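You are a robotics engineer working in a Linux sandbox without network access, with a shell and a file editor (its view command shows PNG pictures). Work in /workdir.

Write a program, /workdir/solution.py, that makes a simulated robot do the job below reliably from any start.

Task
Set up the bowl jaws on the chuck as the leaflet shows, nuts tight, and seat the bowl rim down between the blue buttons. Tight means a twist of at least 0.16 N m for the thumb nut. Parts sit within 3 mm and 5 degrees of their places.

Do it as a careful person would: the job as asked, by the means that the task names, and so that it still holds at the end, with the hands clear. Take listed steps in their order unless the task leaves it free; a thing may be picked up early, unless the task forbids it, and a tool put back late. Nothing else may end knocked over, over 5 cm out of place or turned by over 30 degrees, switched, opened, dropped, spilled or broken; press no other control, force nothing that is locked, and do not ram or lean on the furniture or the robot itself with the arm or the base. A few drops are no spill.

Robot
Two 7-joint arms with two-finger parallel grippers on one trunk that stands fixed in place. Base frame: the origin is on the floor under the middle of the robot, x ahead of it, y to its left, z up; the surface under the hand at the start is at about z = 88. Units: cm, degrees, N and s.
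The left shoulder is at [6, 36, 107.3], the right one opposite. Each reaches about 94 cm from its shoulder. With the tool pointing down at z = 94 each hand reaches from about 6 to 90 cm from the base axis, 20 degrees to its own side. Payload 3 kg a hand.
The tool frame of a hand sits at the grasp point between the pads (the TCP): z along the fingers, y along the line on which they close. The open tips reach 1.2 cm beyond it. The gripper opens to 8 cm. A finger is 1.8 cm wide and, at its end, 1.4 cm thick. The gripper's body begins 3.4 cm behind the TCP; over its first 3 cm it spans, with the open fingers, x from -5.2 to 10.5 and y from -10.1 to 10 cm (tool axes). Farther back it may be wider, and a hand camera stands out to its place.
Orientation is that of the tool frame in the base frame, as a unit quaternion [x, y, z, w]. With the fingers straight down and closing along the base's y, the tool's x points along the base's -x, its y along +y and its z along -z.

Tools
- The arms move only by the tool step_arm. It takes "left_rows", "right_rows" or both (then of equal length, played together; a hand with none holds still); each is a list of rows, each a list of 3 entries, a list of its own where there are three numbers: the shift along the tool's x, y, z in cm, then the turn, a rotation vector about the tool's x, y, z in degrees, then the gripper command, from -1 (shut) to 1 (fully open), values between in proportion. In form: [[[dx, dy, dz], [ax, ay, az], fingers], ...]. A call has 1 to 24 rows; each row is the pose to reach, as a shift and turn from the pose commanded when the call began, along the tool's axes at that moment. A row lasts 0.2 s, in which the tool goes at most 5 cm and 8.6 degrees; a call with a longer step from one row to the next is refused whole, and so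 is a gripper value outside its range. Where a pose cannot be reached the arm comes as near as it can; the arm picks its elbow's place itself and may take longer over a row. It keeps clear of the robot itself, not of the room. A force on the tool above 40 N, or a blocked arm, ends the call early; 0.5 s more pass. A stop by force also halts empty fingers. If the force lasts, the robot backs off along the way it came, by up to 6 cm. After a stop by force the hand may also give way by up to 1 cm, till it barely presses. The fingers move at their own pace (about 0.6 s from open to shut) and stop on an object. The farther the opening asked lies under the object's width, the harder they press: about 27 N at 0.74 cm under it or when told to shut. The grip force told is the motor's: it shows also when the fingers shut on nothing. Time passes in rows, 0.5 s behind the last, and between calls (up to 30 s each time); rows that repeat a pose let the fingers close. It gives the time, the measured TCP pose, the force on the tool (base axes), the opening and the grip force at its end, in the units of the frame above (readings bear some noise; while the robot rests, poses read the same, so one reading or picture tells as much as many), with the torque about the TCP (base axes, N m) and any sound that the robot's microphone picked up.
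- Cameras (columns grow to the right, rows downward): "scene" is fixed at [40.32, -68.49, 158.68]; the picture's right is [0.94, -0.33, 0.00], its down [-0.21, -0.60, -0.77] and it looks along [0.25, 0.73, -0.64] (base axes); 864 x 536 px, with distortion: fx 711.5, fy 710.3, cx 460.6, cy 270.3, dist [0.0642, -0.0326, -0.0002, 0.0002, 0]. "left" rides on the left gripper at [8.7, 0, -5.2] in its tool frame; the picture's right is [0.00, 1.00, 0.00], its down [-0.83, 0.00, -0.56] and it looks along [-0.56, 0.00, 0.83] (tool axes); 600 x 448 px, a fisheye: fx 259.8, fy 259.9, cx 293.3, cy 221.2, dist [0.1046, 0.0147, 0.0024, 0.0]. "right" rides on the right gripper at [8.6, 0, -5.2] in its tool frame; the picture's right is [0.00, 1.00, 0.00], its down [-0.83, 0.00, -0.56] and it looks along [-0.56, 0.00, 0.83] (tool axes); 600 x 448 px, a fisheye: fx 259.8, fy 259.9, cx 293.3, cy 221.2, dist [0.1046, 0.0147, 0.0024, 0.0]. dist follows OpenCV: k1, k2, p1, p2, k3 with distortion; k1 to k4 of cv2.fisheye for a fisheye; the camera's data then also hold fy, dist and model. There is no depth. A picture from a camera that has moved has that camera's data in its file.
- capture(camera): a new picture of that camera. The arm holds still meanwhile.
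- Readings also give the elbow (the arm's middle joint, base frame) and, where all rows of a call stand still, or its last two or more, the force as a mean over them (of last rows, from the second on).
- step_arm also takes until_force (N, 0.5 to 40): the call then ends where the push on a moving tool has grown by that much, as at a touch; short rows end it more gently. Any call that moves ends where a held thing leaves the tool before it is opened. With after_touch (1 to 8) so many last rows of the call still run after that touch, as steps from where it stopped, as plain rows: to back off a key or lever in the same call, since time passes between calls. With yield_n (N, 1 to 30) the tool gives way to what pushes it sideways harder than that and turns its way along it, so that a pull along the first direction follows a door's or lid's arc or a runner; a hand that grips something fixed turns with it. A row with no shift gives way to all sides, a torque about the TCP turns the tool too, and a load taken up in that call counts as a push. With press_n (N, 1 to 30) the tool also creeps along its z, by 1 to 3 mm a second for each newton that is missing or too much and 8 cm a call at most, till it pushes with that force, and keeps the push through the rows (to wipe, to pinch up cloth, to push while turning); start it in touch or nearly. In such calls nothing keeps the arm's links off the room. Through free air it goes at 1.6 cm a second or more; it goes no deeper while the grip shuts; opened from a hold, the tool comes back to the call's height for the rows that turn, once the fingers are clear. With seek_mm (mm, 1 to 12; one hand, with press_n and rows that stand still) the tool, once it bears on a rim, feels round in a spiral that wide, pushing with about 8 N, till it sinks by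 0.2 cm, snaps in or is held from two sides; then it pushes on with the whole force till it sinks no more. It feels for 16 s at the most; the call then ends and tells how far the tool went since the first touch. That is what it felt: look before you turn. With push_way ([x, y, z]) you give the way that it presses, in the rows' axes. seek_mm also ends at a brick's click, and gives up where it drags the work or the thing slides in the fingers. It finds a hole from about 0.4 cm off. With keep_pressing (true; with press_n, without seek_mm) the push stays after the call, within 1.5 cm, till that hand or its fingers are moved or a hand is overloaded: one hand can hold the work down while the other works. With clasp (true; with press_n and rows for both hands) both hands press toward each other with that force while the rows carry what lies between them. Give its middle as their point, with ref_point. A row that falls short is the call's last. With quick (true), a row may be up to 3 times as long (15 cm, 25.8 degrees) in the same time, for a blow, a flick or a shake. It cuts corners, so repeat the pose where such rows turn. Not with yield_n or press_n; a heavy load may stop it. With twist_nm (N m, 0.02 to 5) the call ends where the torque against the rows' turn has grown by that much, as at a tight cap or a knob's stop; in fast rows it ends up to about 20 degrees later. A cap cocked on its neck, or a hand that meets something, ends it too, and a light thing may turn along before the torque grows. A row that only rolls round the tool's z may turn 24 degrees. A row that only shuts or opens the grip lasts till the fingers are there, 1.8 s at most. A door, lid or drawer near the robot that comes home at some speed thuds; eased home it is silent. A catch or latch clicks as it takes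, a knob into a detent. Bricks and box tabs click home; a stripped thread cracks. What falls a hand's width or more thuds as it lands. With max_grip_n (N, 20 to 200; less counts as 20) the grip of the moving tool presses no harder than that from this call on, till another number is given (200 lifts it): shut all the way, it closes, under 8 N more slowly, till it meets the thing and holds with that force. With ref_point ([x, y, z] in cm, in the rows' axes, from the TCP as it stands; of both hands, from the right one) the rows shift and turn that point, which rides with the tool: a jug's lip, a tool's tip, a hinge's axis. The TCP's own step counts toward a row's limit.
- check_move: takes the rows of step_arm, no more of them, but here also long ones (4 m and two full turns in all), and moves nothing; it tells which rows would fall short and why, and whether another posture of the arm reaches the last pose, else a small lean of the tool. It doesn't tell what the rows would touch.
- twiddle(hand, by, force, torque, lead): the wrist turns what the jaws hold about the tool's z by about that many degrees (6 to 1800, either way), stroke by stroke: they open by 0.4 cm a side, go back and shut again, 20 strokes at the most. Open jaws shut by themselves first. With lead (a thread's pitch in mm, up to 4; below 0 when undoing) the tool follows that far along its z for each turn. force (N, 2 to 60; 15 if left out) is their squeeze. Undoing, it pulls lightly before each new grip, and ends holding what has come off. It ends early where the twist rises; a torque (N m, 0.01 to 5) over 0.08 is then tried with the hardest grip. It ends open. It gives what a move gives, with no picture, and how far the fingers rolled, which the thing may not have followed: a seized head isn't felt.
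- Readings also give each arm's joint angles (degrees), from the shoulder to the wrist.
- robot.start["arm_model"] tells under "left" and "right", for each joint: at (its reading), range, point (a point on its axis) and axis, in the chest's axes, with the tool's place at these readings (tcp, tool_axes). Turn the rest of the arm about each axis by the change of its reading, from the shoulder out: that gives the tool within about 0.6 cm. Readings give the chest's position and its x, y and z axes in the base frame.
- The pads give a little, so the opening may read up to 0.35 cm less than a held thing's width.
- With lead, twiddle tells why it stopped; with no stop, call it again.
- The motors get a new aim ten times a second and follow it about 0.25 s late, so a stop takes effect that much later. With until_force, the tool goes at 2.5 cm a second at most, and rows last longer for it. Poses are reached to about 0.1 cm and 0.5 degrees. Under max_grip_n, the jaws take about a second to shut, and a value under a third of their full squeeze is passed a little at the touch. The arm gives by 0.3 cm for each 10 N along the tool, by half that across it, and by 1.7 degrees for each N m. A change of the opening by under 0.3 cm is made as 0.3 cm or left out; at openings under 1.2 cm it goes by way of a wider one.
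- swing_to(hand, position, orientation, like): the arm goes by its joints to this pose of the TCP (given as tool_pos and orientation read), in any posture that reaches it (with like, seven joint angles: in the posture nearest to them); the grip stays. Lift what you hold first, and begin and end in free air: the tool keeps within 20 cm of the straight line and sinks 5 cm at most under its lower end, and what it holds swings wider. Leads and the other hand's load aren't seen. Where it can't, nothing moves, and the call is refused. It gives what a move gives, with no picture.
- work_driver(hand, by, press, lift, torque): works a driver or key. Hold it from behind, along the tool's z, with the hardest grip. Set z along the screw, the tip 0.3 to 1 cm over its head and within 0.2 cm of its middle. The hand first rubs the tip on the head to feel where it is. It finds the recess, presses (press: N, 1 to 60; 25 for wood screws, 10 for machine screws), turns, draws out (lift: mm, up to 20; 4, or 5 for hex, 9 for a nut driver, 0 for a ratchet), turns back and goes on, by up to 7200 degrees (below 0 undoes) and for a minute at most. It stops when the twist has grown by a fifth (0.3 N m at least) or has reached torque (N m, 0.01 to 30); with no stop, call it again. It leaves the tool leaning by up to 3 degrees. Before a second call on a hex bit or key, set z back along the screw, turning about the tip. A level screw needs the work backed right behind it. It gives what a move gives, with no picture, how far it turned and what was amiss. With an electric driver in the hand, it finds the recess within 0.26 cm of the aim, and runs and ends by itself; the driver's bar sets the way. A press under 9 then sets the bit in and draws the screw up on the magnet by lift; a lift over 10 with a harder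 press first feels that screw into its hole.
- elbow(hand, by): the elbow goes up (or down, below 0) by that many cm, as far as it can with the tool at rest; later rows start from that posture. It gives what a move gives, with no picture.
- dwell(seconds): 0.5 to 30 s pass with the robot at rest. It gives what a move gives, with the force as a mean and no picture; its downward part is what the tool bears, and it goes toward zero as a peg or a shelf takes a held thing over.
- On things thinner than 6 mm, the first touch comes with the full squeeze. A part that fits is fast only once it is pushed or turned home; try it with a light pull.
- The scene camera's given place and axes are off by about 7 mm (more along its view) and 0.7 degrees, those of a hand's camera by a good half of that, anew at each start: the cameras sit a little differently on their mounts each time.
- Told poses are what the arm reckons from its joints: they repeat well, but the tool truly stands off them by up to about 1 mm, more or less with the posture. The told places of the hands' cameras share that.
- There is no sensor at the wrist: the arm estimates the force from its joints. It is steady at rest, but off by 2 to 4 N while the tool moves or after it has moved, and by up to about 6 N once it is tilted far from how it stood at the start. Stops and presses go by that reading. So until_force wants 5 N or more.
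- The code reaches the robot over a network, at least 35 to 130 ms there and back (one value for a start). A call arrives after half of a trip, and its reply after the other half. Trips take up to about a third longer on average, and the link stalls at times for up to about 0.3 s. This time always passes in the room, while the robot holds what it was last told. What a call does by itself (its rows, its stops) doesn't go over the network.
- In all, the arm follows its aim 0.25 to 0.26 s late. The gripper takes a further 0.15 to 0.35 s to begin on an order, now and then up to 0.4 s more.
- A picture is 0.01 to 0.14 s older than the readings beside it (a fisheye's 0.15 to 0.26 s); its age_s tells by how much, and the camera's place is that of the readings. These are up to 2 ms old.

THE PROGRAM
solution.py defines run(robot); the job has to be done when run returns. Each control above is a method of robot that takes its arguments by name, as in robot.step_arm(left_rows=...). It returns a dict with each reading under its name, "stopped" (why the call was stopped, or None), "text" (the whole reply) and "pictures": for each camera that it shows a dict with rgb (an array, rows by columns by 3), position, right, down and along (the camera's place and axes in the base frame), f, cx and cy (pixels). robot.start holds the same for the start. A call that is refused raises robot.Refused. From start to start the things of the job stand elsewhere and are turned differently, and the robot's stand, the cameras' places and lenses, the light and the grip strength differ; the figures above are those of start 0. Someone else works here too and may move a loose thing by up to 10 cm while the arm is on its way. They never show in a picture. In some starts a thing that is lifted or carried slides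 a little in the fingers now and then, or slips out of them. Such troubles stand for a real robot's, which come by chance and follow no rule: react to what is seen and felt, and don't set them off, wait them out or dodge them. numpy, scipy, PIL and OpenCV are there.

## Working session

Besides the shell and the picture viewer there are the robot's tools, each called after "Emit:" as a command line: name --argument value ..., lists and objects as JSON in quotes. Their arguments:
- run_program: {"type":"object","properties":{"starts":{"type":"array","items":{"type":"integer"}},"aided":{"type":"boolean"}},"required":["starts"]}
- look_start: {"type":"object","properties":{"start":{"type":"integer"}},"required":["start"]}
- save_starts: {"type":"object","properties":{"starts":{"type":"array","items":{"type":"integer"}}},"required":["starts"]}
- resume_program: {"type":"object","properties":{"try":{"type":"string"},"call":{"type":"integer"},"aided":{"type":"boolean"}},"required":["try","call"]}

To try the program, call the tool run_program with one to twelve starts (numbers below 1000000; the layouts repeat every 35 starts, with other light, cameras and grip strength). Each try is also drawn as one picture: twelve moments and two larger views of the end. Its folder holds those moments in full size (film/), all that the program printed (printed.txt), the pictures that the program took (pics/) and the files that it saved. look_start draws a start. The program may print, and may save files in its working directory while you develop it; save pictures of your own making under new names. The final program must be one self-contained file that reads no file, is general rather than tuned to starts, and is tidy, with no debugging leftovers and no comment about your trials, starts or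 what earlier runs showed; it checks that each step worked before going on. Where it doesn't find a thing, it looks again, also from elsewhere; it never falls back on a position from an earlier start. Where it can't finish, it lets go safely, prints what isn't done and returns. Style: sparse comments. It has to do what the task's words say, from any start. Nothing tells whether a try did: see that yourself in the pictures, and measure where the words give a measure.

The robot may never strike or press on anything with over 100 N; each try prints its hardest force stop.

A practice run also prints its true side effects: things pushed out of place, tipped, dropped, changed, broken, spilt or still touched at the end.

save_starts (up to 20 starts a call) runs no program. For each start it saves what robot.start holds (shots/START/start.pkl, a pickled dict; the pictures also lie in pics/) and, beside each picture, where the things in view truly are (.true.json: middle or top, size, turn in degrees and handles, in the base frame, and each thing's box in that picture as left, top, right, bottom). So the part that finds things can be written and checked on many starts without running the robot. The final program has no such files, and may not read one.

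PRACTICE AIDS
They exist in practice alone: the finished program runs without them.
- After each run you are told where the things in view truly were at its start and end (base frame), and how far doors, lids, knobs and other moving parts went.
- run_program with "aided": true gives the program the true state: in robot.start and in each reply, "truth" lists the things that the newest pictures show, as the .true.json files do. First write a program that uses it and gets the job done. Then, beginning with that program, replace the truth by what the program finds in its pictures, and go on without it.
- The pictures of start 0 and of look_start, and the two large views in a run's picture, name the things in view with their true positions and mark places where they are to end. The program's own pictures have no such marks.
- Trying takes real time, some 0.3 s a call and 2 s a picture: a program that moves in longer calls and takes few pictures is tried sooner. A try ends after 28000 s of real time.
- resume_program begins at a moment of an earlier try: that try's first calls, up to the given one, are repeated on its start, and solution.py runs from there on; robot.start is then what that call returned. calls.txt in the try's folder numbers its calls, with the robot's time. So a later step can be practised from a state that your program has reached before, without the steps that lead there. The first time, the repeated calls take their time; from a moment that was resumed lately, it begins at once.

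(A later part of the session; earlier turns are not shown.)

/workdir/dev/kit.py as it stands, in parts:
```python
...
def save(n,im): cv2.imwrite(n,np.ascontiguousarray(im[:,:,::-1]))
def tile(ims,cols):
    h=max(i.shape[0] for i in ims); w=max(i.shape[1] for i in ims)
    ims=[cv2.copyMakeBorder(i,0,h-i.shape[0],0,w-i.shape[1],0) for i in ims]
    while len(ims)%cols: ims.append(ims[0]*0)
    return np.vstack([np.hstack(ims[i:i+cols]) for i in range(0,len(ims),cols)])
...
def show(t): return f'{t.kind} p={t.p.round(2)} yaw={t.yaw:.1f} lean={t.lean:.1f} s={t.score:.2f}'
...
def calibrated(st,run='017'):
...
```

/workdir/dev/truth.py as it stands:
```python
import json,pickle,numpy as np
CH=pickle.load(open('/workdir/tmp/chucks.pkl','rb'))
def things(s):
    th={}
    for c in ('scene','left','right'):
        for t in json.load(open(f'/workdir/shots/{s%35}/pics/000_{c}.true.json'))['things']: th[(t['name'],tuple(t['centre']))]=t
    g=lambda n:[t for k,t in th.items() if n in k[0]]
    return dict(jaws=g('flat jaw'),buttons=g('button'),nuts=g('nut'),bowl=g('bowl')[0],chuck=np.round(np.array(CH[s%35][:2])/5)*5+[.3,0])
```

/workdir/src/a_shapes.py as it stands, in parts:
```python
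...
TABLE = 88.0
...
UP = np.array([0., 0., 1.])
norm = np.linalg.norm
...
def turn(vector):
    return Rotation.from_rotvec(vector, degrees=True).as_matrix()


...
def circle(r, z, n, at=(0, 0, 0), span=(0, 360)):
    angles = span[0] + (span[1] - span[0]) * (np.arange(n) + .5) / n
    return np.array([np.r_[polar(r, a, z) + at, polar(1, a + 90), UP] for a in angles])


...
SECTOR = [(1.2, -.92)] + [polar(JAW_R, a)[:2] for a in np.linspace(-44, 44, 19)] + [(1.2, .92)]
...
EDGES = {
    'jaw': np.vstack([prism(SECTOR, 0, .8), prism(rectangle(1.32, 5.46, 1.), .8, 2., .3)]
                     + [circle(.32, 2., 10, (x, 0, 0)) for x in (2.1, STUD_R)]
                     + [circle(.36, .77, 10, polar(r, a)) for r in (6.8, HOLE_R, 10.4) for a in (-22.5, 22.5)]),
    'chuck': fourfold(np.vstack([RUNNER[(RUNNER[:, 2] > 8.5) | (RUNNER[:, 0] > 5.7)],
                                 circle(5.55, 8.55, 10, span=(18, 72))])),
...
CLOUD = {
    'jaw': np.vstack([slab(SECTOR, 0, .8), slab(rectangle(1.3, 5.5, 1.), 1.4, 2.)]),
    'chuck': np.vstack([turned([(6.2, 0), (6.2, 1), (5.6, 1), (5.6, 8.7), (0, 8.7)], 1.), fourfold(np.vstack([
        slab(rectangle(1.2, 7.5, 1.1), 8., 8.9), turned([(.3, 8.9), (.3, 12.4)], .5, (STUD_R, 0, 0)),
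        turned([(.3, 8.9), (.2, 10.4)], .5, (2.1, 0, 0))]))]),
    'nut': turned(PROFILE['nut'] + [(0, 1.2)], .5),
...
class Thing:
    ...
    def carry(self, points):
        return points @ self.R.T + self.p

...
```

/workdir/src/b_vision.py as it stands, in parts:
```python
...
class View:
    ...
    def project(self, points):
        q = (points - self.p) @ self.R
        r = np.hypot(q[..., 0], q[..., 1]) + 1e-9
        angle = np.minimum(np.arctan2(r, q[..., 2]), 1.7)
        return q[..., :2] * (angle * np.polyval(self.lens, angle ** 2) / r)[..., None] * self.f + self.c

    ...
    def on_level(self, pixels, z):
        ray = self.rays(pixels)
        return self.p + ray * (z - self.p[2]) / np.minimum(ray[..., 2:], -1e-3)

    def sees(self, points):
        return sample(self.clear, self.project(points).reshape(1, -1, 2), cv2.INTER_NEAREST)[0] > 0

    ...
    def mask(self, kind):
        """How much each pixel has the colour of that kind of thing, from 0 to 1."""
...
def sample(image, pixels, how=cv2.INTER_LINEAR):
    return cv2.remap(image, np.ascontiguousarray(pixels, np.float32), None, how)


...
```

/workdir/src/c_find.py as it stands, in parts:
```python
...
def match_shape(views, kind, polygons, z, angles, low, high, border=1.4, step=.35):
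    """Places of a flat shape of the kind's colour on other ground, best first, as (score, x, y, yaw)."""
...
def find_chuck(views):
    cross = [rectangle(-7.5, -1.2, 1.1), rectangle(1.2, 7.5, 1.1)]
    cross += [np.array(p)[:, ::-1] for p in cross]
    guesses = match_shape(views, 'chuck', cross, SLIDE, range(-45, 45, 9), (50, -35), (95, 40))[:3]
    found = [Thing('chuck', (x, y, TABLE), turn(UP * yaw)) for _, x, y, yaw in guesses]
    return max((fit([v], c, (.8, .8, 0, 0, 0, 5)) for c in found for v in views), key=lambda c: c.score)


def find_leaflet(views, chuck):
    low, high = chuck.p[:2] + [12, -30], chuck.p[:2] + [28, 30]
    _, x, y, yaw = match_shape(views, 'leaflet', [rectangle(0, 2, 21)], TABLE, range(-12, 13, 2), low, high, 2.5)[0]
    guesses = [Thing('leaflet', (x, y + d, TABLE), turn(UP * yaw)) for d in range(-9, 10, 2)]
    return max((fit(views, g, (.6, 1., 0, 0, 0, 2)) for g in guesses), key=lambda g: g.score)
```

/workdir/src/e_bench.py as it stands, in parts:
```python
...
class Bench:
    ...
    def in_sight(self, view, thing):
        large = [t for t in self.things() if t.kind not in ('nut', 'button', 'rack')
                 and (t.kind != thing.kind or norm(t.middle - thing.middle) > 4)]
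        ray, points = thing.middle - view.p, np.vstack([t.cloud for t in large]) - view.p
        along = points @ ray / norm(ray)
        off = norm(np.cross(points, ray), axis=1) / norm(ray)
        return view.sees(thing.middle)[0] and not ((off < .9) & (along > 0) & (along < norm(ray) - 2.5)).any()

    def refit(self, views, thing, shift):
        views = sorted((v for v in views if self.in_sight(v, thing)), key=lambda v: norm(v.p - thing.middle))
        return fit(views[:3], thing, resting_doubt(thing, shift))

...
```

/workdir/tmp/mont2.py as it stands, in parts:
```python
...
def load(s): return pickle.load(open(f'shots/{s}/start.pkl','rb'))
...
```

View /workdir/start0/pics/000_scene.png

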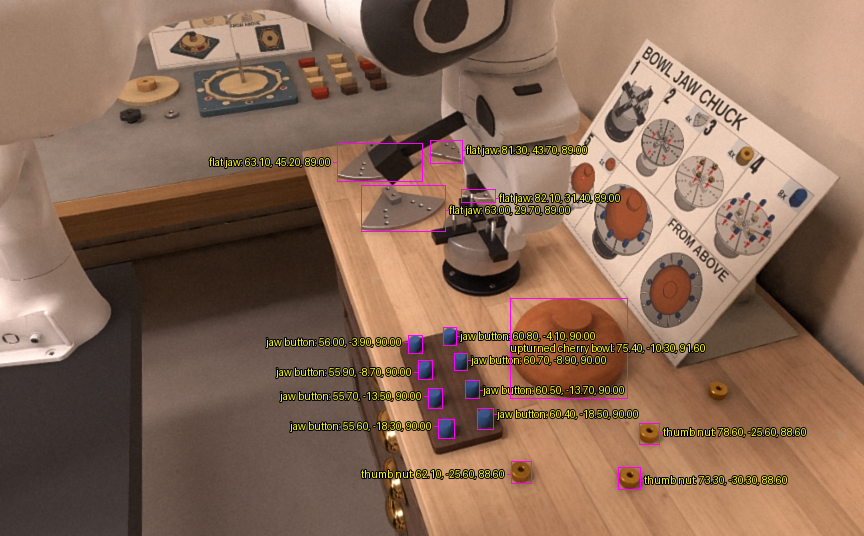

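```bash
cd /workdir && cat > tmp/a.py <<'E'
import sys; sys.path.insert(0,'/workdir/dev')
from kit import *
from truth import things
ims=[]
for st in (2,15):
    D=calibrated(st); V=[D[h][i] for h in D for i in (0,1,2,3,4,6,7)]; T=things(st); t=time.time()
    c=find_chuck(D['left'][6:]); l=find_leaflet([D[h][i] for h in D for i in (0,1)],c); print(st,show(c),(l.p-c.p).round(1),round(l.yaw,1),round(l.score,2),round(time.time()-t,1))
    for v in (D['left'][0],D['right'][0],D['right'][1]):
        im=v.picture['rgb'].copy()
        for p in v.project(l.carry(EDGES['leaflet'][:,:3])): cv2.circle(im,tuple(np.round(p).astype(int).tolist()),2,(0,255,0),-1)
        ims.append(im)
save('tmp/s.png',tile(ims,3))
E
python tmp/a.py
python - <<'E'
import sys; sys.path.insert(0,'/workdir/dev')
import json
from truth import *
for s in (0,2,6,11,15,23):
    T=things(s); print(s,T['chuck'],'J',[(round(t['centre'][0]),round(t['centre'][1]),round(t.get('yaw',t.get('turn',0)))) for t in T['jaws']],'N',[(round(t['centre'][0]),round(t['centre'][1])) for t in T['nuts']],'B',np.mean([t['centre'][:2] for t in T['buttons']],0).round(),T['bowl']['centre'])
print(T['jaws'][0]); print(things(2)['buttons'])
print({t['name'] for s in range(35) for c in ('scene','left','right') for t in json.load(open(f'/workdir/shots/{s}/pics/000_{c}.true.json'))['things']})
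E
```

```text
2 chuck p=[70.64 10.09 88.  ] yaw=-0.2 lean=0.0 s=0.52 [ 16.9 -12.1   0. ] -1.1 0.44 0.5
15 chuck p=[75.59 14.97 88.  ] yaw=-0.2 lean=0.0 s=0.52 [ 16.8 -11.7   0. ] 1.2 0.46 0.5
0 [70.3 10. ] J [(63, 45, -90), (63, 30, -79), (81, 44, 93), (82, 31, -90)] N [(62, -26), (73, -30), (79, -26)] B [ 58. -11.] [75.4, -10.3, 91.6]
2 [70.3 10. ] J [(63, 45, -90), (65, 27, 173), (81, 46, -91), (84, 32, -68)] N [(56, -22), (74, -28), (78, -26)] B [60. -6.] [77.1, -13.6, 91.6]
6 [75.3  5. ] J [(67, 41, -68), (67, 25, -104), (87, 40, -94), (91, 27, -96)] N [(66, -30), (78, -36), (84, -33)] B [ 67. -17.] [82.3, -15.0, 91.6]
11 [75.3 -5. ] J [(66, 30, -88), (68, 12, -103), (86, 31, -85), (89, 10, -96)] N [(66, -45), (77, -42), (82, -38)] B [ 64. -28.] [81.2, -26.1, 91.6]
15 [75.3 15. ] J [(66, 51, -87), (68, 31, -75), (92, 51, -91), (94, 37, -95)] N [(69, -17), (66, -24), (74, -22)] B [66. -2.] [80.6, -10.1, 91.6]
23 [70.3 -5. ] J [(64, 31, -92), (62, 16, -104), (84, 32, -92), (90, 13, -92)] N [(62, -42), (76, -36), (88, -43)] B [ 61. -20.] [76.5, -20.9, 91.6]
{'name': 'flat jaw', 'centre': [63.6, 31.1, 89.0], 'size': [10.2, 15.9, 2.0], 'yaw': -92.0, 'tilt': 0, 'foot_top_z': [88.0, 90.0], 'box': [511, 156, 557, 223]}
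[{'name': 'jaw button', 'centre': [58.5, 1.2, 90.0], 'size': [1.8, 1.8, 2.6], 'yaw': 172.0, 'tilt': 0, 'foot_top_z': [88.8, 91.3], 'box': [413, 169, 428, 184]}, {'name': 'jaw button', 'centre': [57.8, -3.5, 90.0], 'size': [1.8, 1.8, 2.6], 'yaw': 172.0, 'tilt': 0, 'foot_top_z': [88.8, 91.3], 'box': [383, 162, 399, 179]}, {'name': 'jaw button', 'centre': [57.2, -8.3, 90.0], 'size': [1.8, 1.8, 2.6], 'yaw': 172.0, 'tilt': 0, 'foot_top_z': [88.8, 91.3], 'box': [351, 157, 366, 174]}, {'name': 'jaw button', 'centre': [56.5, -13.1, 90.0], 'size': [1.8, 1.8, 2.6], 'yaw': 172.0, 'tilt': 0, 'foot_top_z': [88.8, 91.3], 'box': [316, 152, 331, 167]}, {'name': 'jaw button', 'centre': [63.3, 0.6, 90.0], 'size': [1.8, 1.8, 2.6], 'yaw': 172.0, 'tilt': 0, 'foot_top_z': [88.8, 91.3], 'box': [401, 197, 416, 212]}, {'name': 'jaw button', 'centre': [62.6, -4.2, 90.0], 'size': [1.8, 1.8, 2.6], 'yaw': 172.0, 'tilt': 0, 'foot_top_z': [88.8, 91.3], 'box': [373, 192, 387, 208]}, {'name': 'jaw button', 'centre': [61.9, -9.0, 90.0], 'size': [1.8, 1.8, 2.6], 'yaw': 172.0, 'tilt': 0, 'foot_top_z': [88.8, 91.3], 'box': [343, 188, 356, 203]}, {'name': 'jaw button', 'centre': [65.0, -14.3, 88.9], 'size': [1.8, 1.8, 2.6], 'yaw': -99.0, 'tilt': 90, 'foot_top_z': [87.8, 89.9], 'box': [305, 200, 318, 218]}]
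{'upturned cherry bowl', 'thumb nut', 'jaw button', 'flat jaw'}
```

View /workdir/tmp/s.png

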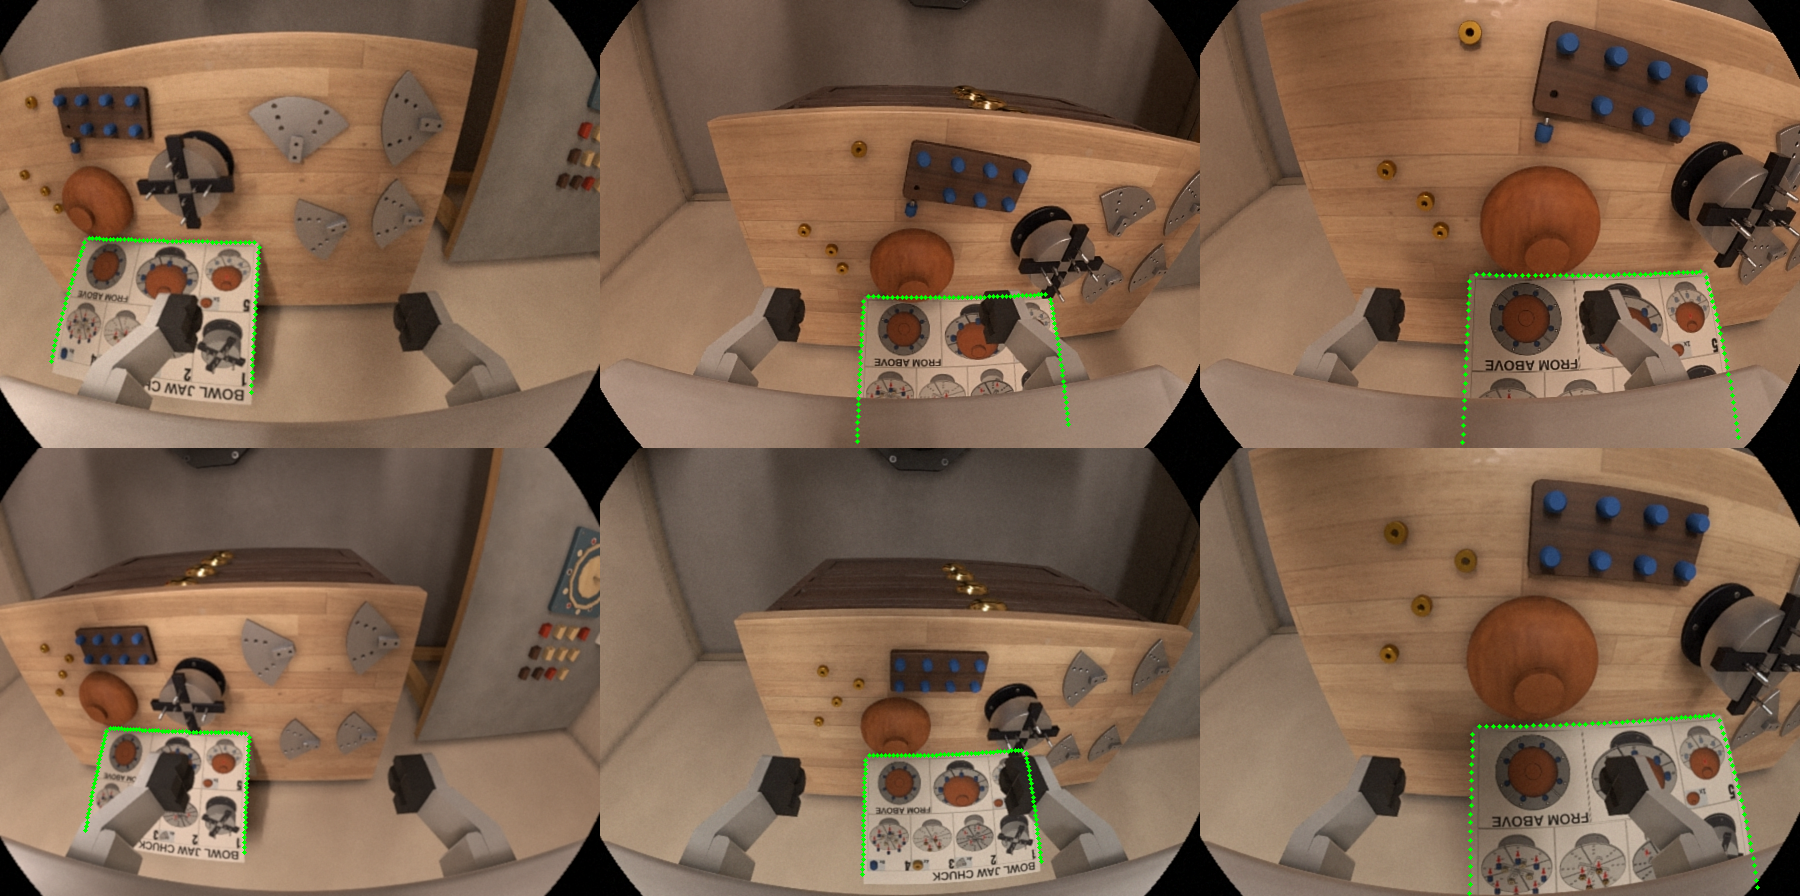

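```bash
cd /workdir && cat > tmp/a.py <<'E'
import sys; sys.path.insert(0,'/workdir/dev')
from kit import *
from truth import things
ims=[]
for st in (2,6,15,27,33):
    D=calibrated(st); V=[D[h][i] for h in D for i in (0,1,2,3,4,6,7)]; T=things(st); t=time.time()
    c=find_chuck(D['left'][6:]); l=find_leaflet([D[h][i] for h in D for i in (0,1)],c); B=Bench(c,l)
    low, high = c.p[:2] + [-26, -55], c.p[:2] + [42, 55]
    out=[]
    for s, x, y, yaw in match_shape(V, 'jaw', [SECTOR], TABLE + .8, range(-180, 180, 8), low, high)[:12]:
        a=B.refit(V,Thing('jaw',(x,y,TABLE),turn(UP*yaw)),.5); m=a.carry(np.array([6.3,0,1]))
        P=a.carry(CLOUD['jaw'][(CLOUD['jaw'][:,2]==.8)])
        vs=sorted((v for v in V if B.in_sight(v,a)),key=lambda v:norm(v.p-a.middle))[:3]
        fill=np.mean(np.concatenate([sample(v.mask('jaw'),v.project(P)[None])[0][v.sees(P)] for v in vs]+[[0]]))
        d=min(norm(m[:2]-b['centre'][:2]) for b in T['jaws'])
        if a.score>.24: out.append(f"{s:.2f}/{a.score:.2f}/{fill:.2f}/"+('T' if d<.5 else str((m-c.p)[:2].round())))
    print(st,' '.join(out))
E
python tmp/a.py
```

```text
2 0.88/0.42/0.92/T 0.87/0.42/0.93/T 0.79/0.47/0.95/T 0.79/0.43/0.93/T 0.45/0.26/0.84/[20.  5.]
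6 0.85/0.43/0.91/T 0.81/0.48/0.95/T 0.80/0.44/0.93/T 0.76/0.48/0.92/T 0.66/0.25/0.80/[16. 20.]
15 0.86/0.38/0.95/T 0.81/0.41/0.95/T 0.79/0.44/0.98/T 0.70/0.47/0.98/T
27 0.87/0.42/0.90/T 0.79/0.41/0.92/T 0.76/0.46/0.93/T 0.76/0.45/0.96/T
33 0.86/0.45/0.95/T 0.83/0.42/0.94/T 0.81/0.50/0.96/T 0.75/0.47/0.96/T 0.68/0.25/0.80/[22. 34.]
```

```bash
cd /workdir && ls runs/015_start0 runs/016_start0; cat dev/mot.py; for r in 014 015; do echo == $r; cut -c1-170 runs/${r}_start0/calls.txt | tail -12; cut -c1-220 runs/${r}_start0/printed.txt | tail -12; done
```

```text
runs/015_start0:
calls.txt
film
film.png
pics
printed.txt
solution.py

runs/016_start0:
calls.txt
film
film.png
pics
printed.txt
solution.py
import numpy as np
from scipy.spatial.transform import Rotation as Rot
def down(yaw=0.,tilt=0.):
    return (Rot.from_euler('z',yaw,degrees=True)*Rot.from_euler('y',180+tilt,degrees=True)).as_matrix()
class Arm:
    def __init__(s,robot,name):
        s.r=robot; s.n=name; s.last=robot.start; s.g=min(1,s.last[name+'_width']/4-1); s.sync()
    def sync(s):
        s.p=s.pos(); s.R=s.rot()
    def pos(s): return np.array(s.last[s.n+'_tool_pos'],float)
    def rot(s): return Rot.from_quat(s.last[s.n+'_orientation']).as_matrix()
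    def rows(s,poses,**kw):
        rows=[[(s.R.T@(p-s.p)).tolist(),Rot.from_matrix(s.R.T@R).as_rotvec(degrees=True).tolist(),float(g)] for p,R,g in poses]
        s.last=s.r.step_arm(**{s.n+'_rows':rows},**kw)
        s.p,s.R,s.g=poses[-1]
        if s.last['stopped']: s.sync()
        return s.last
    def go(s,p=None,R=None,g=None,v=4.,w=8.,hold=0,**kw):
        p=s.p if p is None else np.array(p,float); R=s.R if R is None else R; g=s.g if g is None else g
        rv=Rot.from_matrix(s.R.T@R).as_rotvec()
        n=max(1,int(np.ceil(max(np.linalg.norm(p-s.p)/v,np.degrees(np.linalg.norm(rv))/w))))
        poses=[(s.p+(p-s.p)*k/n,s.R@Rot.from_rotvec(rv*k/n).as_matrix(),g) for k in range(1,n+1)]
        poses+=[poses[-1]]*hold
        for i in range(0,len(poses),24):
            r=s.rows(poses[i:i+24],**kw)
            if r['stopped']: break
        return r
    def cap(s):
        c=s.r.capture(camera=s.n); s.capreply=c; s.last={**s.last,**c}; return s.last['pictures'][s.n]
def rep(A,tag=''):
    r=A.last; n=A.n
    print(tag,'t',r['time'],'p',r[n+'_tool_pos'],'F',r[n+'_wrist_force'],'M',r[n+'_moment'],'w',r[n+'_width'],'g',r[n+'_grip_force'],'j7',r[n+'_joint angles'][6],'stop:',r['stopped'])
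    ex=[l for l in r['text'].split('\n') if not l.startswith(('time','left','right','chest','pictures'))]
    if ex: print('   ',ex)
def truth(r,name):
    t=r.get('truth'); t=t['things'] if isinstance(t,dict) else t
    print([(a['centre'],a['yaw'],a['tilt']) for a in t if name in a['name']])
def W(w): return w/4-1
def near(r,name,P):
    t=r.get('truth'); t=t['things'] if isinstance(t,dict) else t
    t=min([a for a in t if name in a['name']],key=lambda a:np.linalg.norm(np.array(a['centre'][:2])-P[:2])); print('  true',name,t['centre'],t['yaw'],t['tilt']); return t['centre'][:2]
def u(a): return np.array([np.cos(np.radians(a)),np.sin(np.radians(a))])
== 014
166 193.8 s step_arm
167 193.8 s capture
168 195.2 s step_arm
169 195.2 s capture
170 196.6 s step_arm
171 196.7 s capture
172 198.0 s step_arm
173 198.1 s capture
174 199.4 s step_arm
175 199.5 s capture
176 201.2 s step_arm
177 201.3 s capture
3 0.1 -7.0 2.0 [74.9, 10.0, 99.5] -112.0 None []
4 0.21 -26.6 2.0 [74.9, 10.0, 99.5] -131.0 None []
5 0.12 -47.3 2.1 [74.9, 10.0, 99.5] -137.0 None []
6 0.01 -67.0 2.08 [74.9, 10.0, 99.5] -137.0 None []
7 0.16 -86.7 2.08 [74.9, 10.0, 99.5] -137.0 None []
8 -0.09 -107.0 2.1 [74.9, 10.0, 99.5] -138.0 None []
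9 0.27 -126.6 2.02 [74.9, 10.0, 99.5] -138.0 None []
10 0.03 -147.1 2.12 [74.9, 10.0, 99.5] -138.0 None []
11 0.1 -167.1 2.0 [74.9, 10.0, 99.5] -138.0 None []
12 0.1 -186.7 2.12 [74.9, 10.0, 99.5] -138.0 None []
13 -0.09 -207.5 2.02 [74.9, 10.0, 99.5] -138.0 None []
14 0.12 -208.3 2.08 [74.9, 10.0, 99.5] -142.0 None []
== 015
149 205.8 s twiddle
150 205.8 s capture
151 206.8 s step_arm
152 218.6 s twiddle
153 218.7 s capture
154 219.6 s step_arm
155 258.0 s twiddle
156 258.0 s capture
157 259.0 s step_arm
158 287.3 s twiddle
159 287.4 s capture
160 288.3 s step_arm
tw 0.3 real 8.0 t 218.6 p [74.91, 9.85, 100.43] F [-0.7, 2.6, 1.3] M [0.01, -0.06, 0.13] w 3.2 g 0.1 j7 -31.3 stop: the twist at the wrist rose to the torque asked for
    ['fingers rolled: 2.0', 'strokes: 2', 'stopped: the twist at the wrist rose to the torque asked for']
{'stopped': 'the twist at the wrist rose to the torque asked for', 'time': 218.6, 'fingers rolled': 2.0, 'strokes': 2, 'pictures': {}}
  true nut [74.9, 10.0, 99.5] -137.0 0
tw 0.45 real 24.7 t 258.0 p [74.91, 9.93, 100.4] F [-0.6, 1.1, 0.2] M [-0.14, -0.09, 0.02] w 3.23 g 0.0 j7 -15.2 stop: None
    ['fingers rolled: 360.0', 'strokes: 5']
{'stopped': None, 'time': 258.0, 'fingers rolled': 360.0, 'strokes': 5, 'pictures': {}}
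  true nut [74.9, 10.0, 99.5] -138.0 0
tw 0.8 real 18.7 t 287.3 p [74.98, 9.97, 100.45] F [-1.0, 0.7, 1.0] M [0.03, 0.0, -0.12] w 3.2 g 0.1 j7 -116.8 stop: it turns too hard, or the strokes slip, at about 0.42 N m
    ['fingers rolled: 256.0', 'strokes: 4', 'stopped: it turns too hard, or the strokes slip, at about 0.42 N m']
{'stopped': 'it turns too hard, or the strokes slip, at about 0.42 N m', 'time': 287.3, 'fingers rolled': 256.0, 'strokes': 4, 'pictures': {}}
  true nut [74.9, 10.0, 99.5] -139.0 0
```

```bash
cd /workdir && sed -n '/^def run/,$p' runs/014_start0/solution.py | cut -c1-230; cut -c1-200 runs/014_start0/printed.txt | head -24; echo; sed -n '/^def run/,$p' runs/013_start0/solution.py | cut -c1-230 | tail -14;  cut -c1-200 runs/013_start0/printed.txt | tail -22
```

```text
def run(robot):
    L=Arm(robot,'left')
    L.g=-1
    Q=np.array([74.9,9.9])
    def turn(deg,dz,w=20,hold=1,**kw):
        n=int(np.ceil(abs(deg)/w)); p0,R0=L.p.copy(),L.R.copy()
        rows=[[[0,0,dz*k/n],[0,0,deg*k/n],L.g] for k in range(1,n+1)]
        L.last=robot.step_arm(left_rows=rows+[rows[-1]]*hold,**kw); L.p=p0-[0,0,dz]; L.R=R0@Rot.from_euler('z',deg,degrees=True).as_matrix()
    L.go(g=W(3.2)); turn(-160,0); L.go([*Q,100.4],down(80)); L.go(g=-1)
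    for k in range(15):
        turn(20,0,w=10,hold=2); r=L.last; L.cap(); t=[a for a in L.last['truth'] if 'nut' in a['name'] and a['centre'][2]>95][0]
        print(k,r['left_moment'][2],r['left_joint angles'][6],r['left_width'],t['centre'],t['yaw'],r['stopped'],[l for l in r['text'].split('\n') if 'sound' in l or 'hear' in l])
0 0.1 53.1 2.0 [74.9, 10.0, 99.5] -52.0 None []
1 0.19 32.9 2.0 [74.9, 10.0, 99.5] -72.0 None []
2 -0.05 12.9 2.0 [74.9, 10.0, 99.5] -92.0 None []
3 0.1 -7.0 2.0 [74.9, 10.0, 99.5] -112.0 None []
4 0.21 -26.6 2.0 [74.9, 10.0, 99.5] -131.0 None []
5 0.12 -47.3 2.1 [74.9, 10.0, 99.5] -137.0 None []
6 0.01 -67.0 2.08 [74.9, 10.0, 99.5] -137.0 None []
7 0.16 -86.7 2.08 [74.9, 10.0, 99.5] -137.0 None []
8 -0.09 -107.0 2.1 [74.9, 10.0, 99.5] -138.0 None []
9 0.27 -126.6 2.02 [74.9, 10.0, 99.5] -138.0 None []
10 0.03 -147.1 2.12 [74.9, 10.0, 99.5] -138.0 None []
11 0.1 -167.1 2.0 [74.9, 10.0, 99.5] -138.0 None []
12 0.1 -186.7 2.12 [74.9, 10.0, 99.5] -138.0 None []
13 -0.09 -207.5 2.02 [74.9, 10.0, 99.5] -138.0 None []
14 0.12 -208.3 2.08 [74.9, 10.0, 99.5] -142.0 None []

    Q=np.array([74.87,9.954])
    t0=time.time()
    def turn(deg,dz,**kw):
        n=int(np.ceil(abs(deg)/20)); p0,R0=L.p.copy(),L.R.copy()
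        rows=[[[0,0,dz*k/n],[0,0,deg*k/n],L.g] for k in range(1,n+1)]
        L.last=robot.step_arm(left_rows=rows+[rows[-1]],**kw); L.p=p0-[0,0,dz]; L.R=R0@Rot.from_euler('z',deg,degrees=True).as_matrix()
    for i in range(3):
        turn(60,0,press_n=4); rep(L,'start'); L.p=L.pos(); L.cap(); near(L.last,'nut',Q)
    z=L.pos()[2]+.2
    for k in range(14):
        L.go(g=W(3.2)); L.p[:2]=L.p[:2]; 
        turn(-180,0); L.go([*Q,max(z-.05*k,100.45)]); L.go(g=-1); turn(180,.05,twist_nm=.15); rep(L,'stroke'); L.cap(); near(L.last,'nut',Q)
        if L.last['stopped']: break
    print('real',time.time()-t0)
  true nut [74.9, 10.0, 99.9] -132.0 0
stroke t 113.0 p [75.01, 9.7, 100.7] F [5.4, -9.5, 1.7] M [0.08, 0.09, -0.09] w 2.0 g 26.9 j7 -60.9 stop: None
  true nut [74.9, 10.0, 99.8] 58.0 0
stroke t 121.5 p [75.07, 9.63, 100.71] F [7.2, -11.9, 0.7] M [-0.19, -0.11, 0.2] w 2.0 g 27.1 j7 -61.3 stop: None
  true nut [74.9, 10.0, 99.8] -122.0 0
stroke t 129.7 p [75.1, 9.98, 100.66] F [-0.4, -0.2, 0.8] M [-0.1, -0.07, 0.16] w 2.0 g 27.0 j7 32.0 stop: stopped in row 5 (left hand): the torque grew by the amount asked; the commanded pose is now 
    ['stopped in row 5 (left hand): the torque grew by the amount asked; the commanded pose is now the measured one']
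  true nut [74.9, 10.0, 99.8] 151.0 0
stroke t 135.0 p [74.92, 9.82, 100.64] F [-0.3, -0.4, 0.5] M [0.05, -0.14, 0.19] w 2.0 g 26.9 j7 108.7 stop: stopped in row 2 (left hand): the torque grew by the amount asked; the commanded pose is no
    ['stopped in row 2 (left hand): the torque grew by the amount asked; the commanded pose is now the measured one']
  true nut [74.9, 10.0, 99.8] 139.0 0
stroke t 141.4 p [74.94, 9.79, 100.59] F [0.3, 0.8, 0.1] M [-0.04, -0.02, -0.03] w 2.0 g 27.2 j7 -60.9 stop: None
  true nut [74.9, 10.0, 99.7] -31.0 0
stroke t 149.6 p [74.89, 9.86, 100.55] F [0.9, -0.6, 0.7] M [0.21, -0.06, 0.0] w 2.0 g 26.9 j7 -61.4 stop: None
  true nut [74.9, 10.0, 99.7] 149.0 0
stroke t 157.6 p [74.93, 9.82, 100.46] F [-0.8, 1.9, 0.6] M [-0.12, -0.1, -0.07] w 2.0 g 27.4 j7 -61.6 stop: None
  true nut [74.9, 10.0, 99.6] -32.0 0
stroke t 165.7 p [74.93, 9.82, 100.42] F [0.6, 0.8, 0.9] M [-0.07, -0.03, -0.1] w 2.0 g 27.0 j7 -61.2 stop: None
  true nut [74.9, 10.0, 99.6] 148.0 0
stroke t 173.7 p [74.93, 9.8, 100.39] F [0.8, 1.3, 0.8] M [-0.3, 0.07, 0.0] w 2.0 g 26.4 j7 -61.2 stop: None
  true nut [74.9, 10.0, 99.5] -32.0 0
real 93.17110657691956
```

```bash
cd /workdir && cat > tmp/a.py <<'E'
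import sys; sys.path.insert(0,'/workdir/dev')
from kit import *
D=calibrated(15); v=D['right'][0]
print(v.p, v.on_level([[75,45],[100,120],[120,175]],0.).round(), v.on_level([[135,170],[190,335],[575,185]],88.).round())
D=calibrated(2); v=D['right'][0]
print(v.p, v.on_level([[35,75],[70,165],[85,195]],0.).round(), v.on_level([[108,122],[200,340]],88.).round())
print('back wall floor', v.on_level([[100,195],[130,197]],0.).round())
E
python tmp/a.py
```

```text
[ 38.79395809 -10.56424017 128.46470275] [[  21. -120.    0.]
 [  61. -116.    0.]
 [  94. -114.    0.]] [[ 55. -39.  88.]
 [108. -42.  88.]
 [ 56.  53.  88.]]
[ 44.22389323 -16.95422315 123.24313693] [[  36. -154.    0.]
 [  89. -150.    0.]
 [ 110. -147.    0.]] [[ 51. -44.  88.]
 [107. -42.  88.]]
back wall floor [[ 110. -135.   -0.]
 [ 112. -114.    0.]]
```

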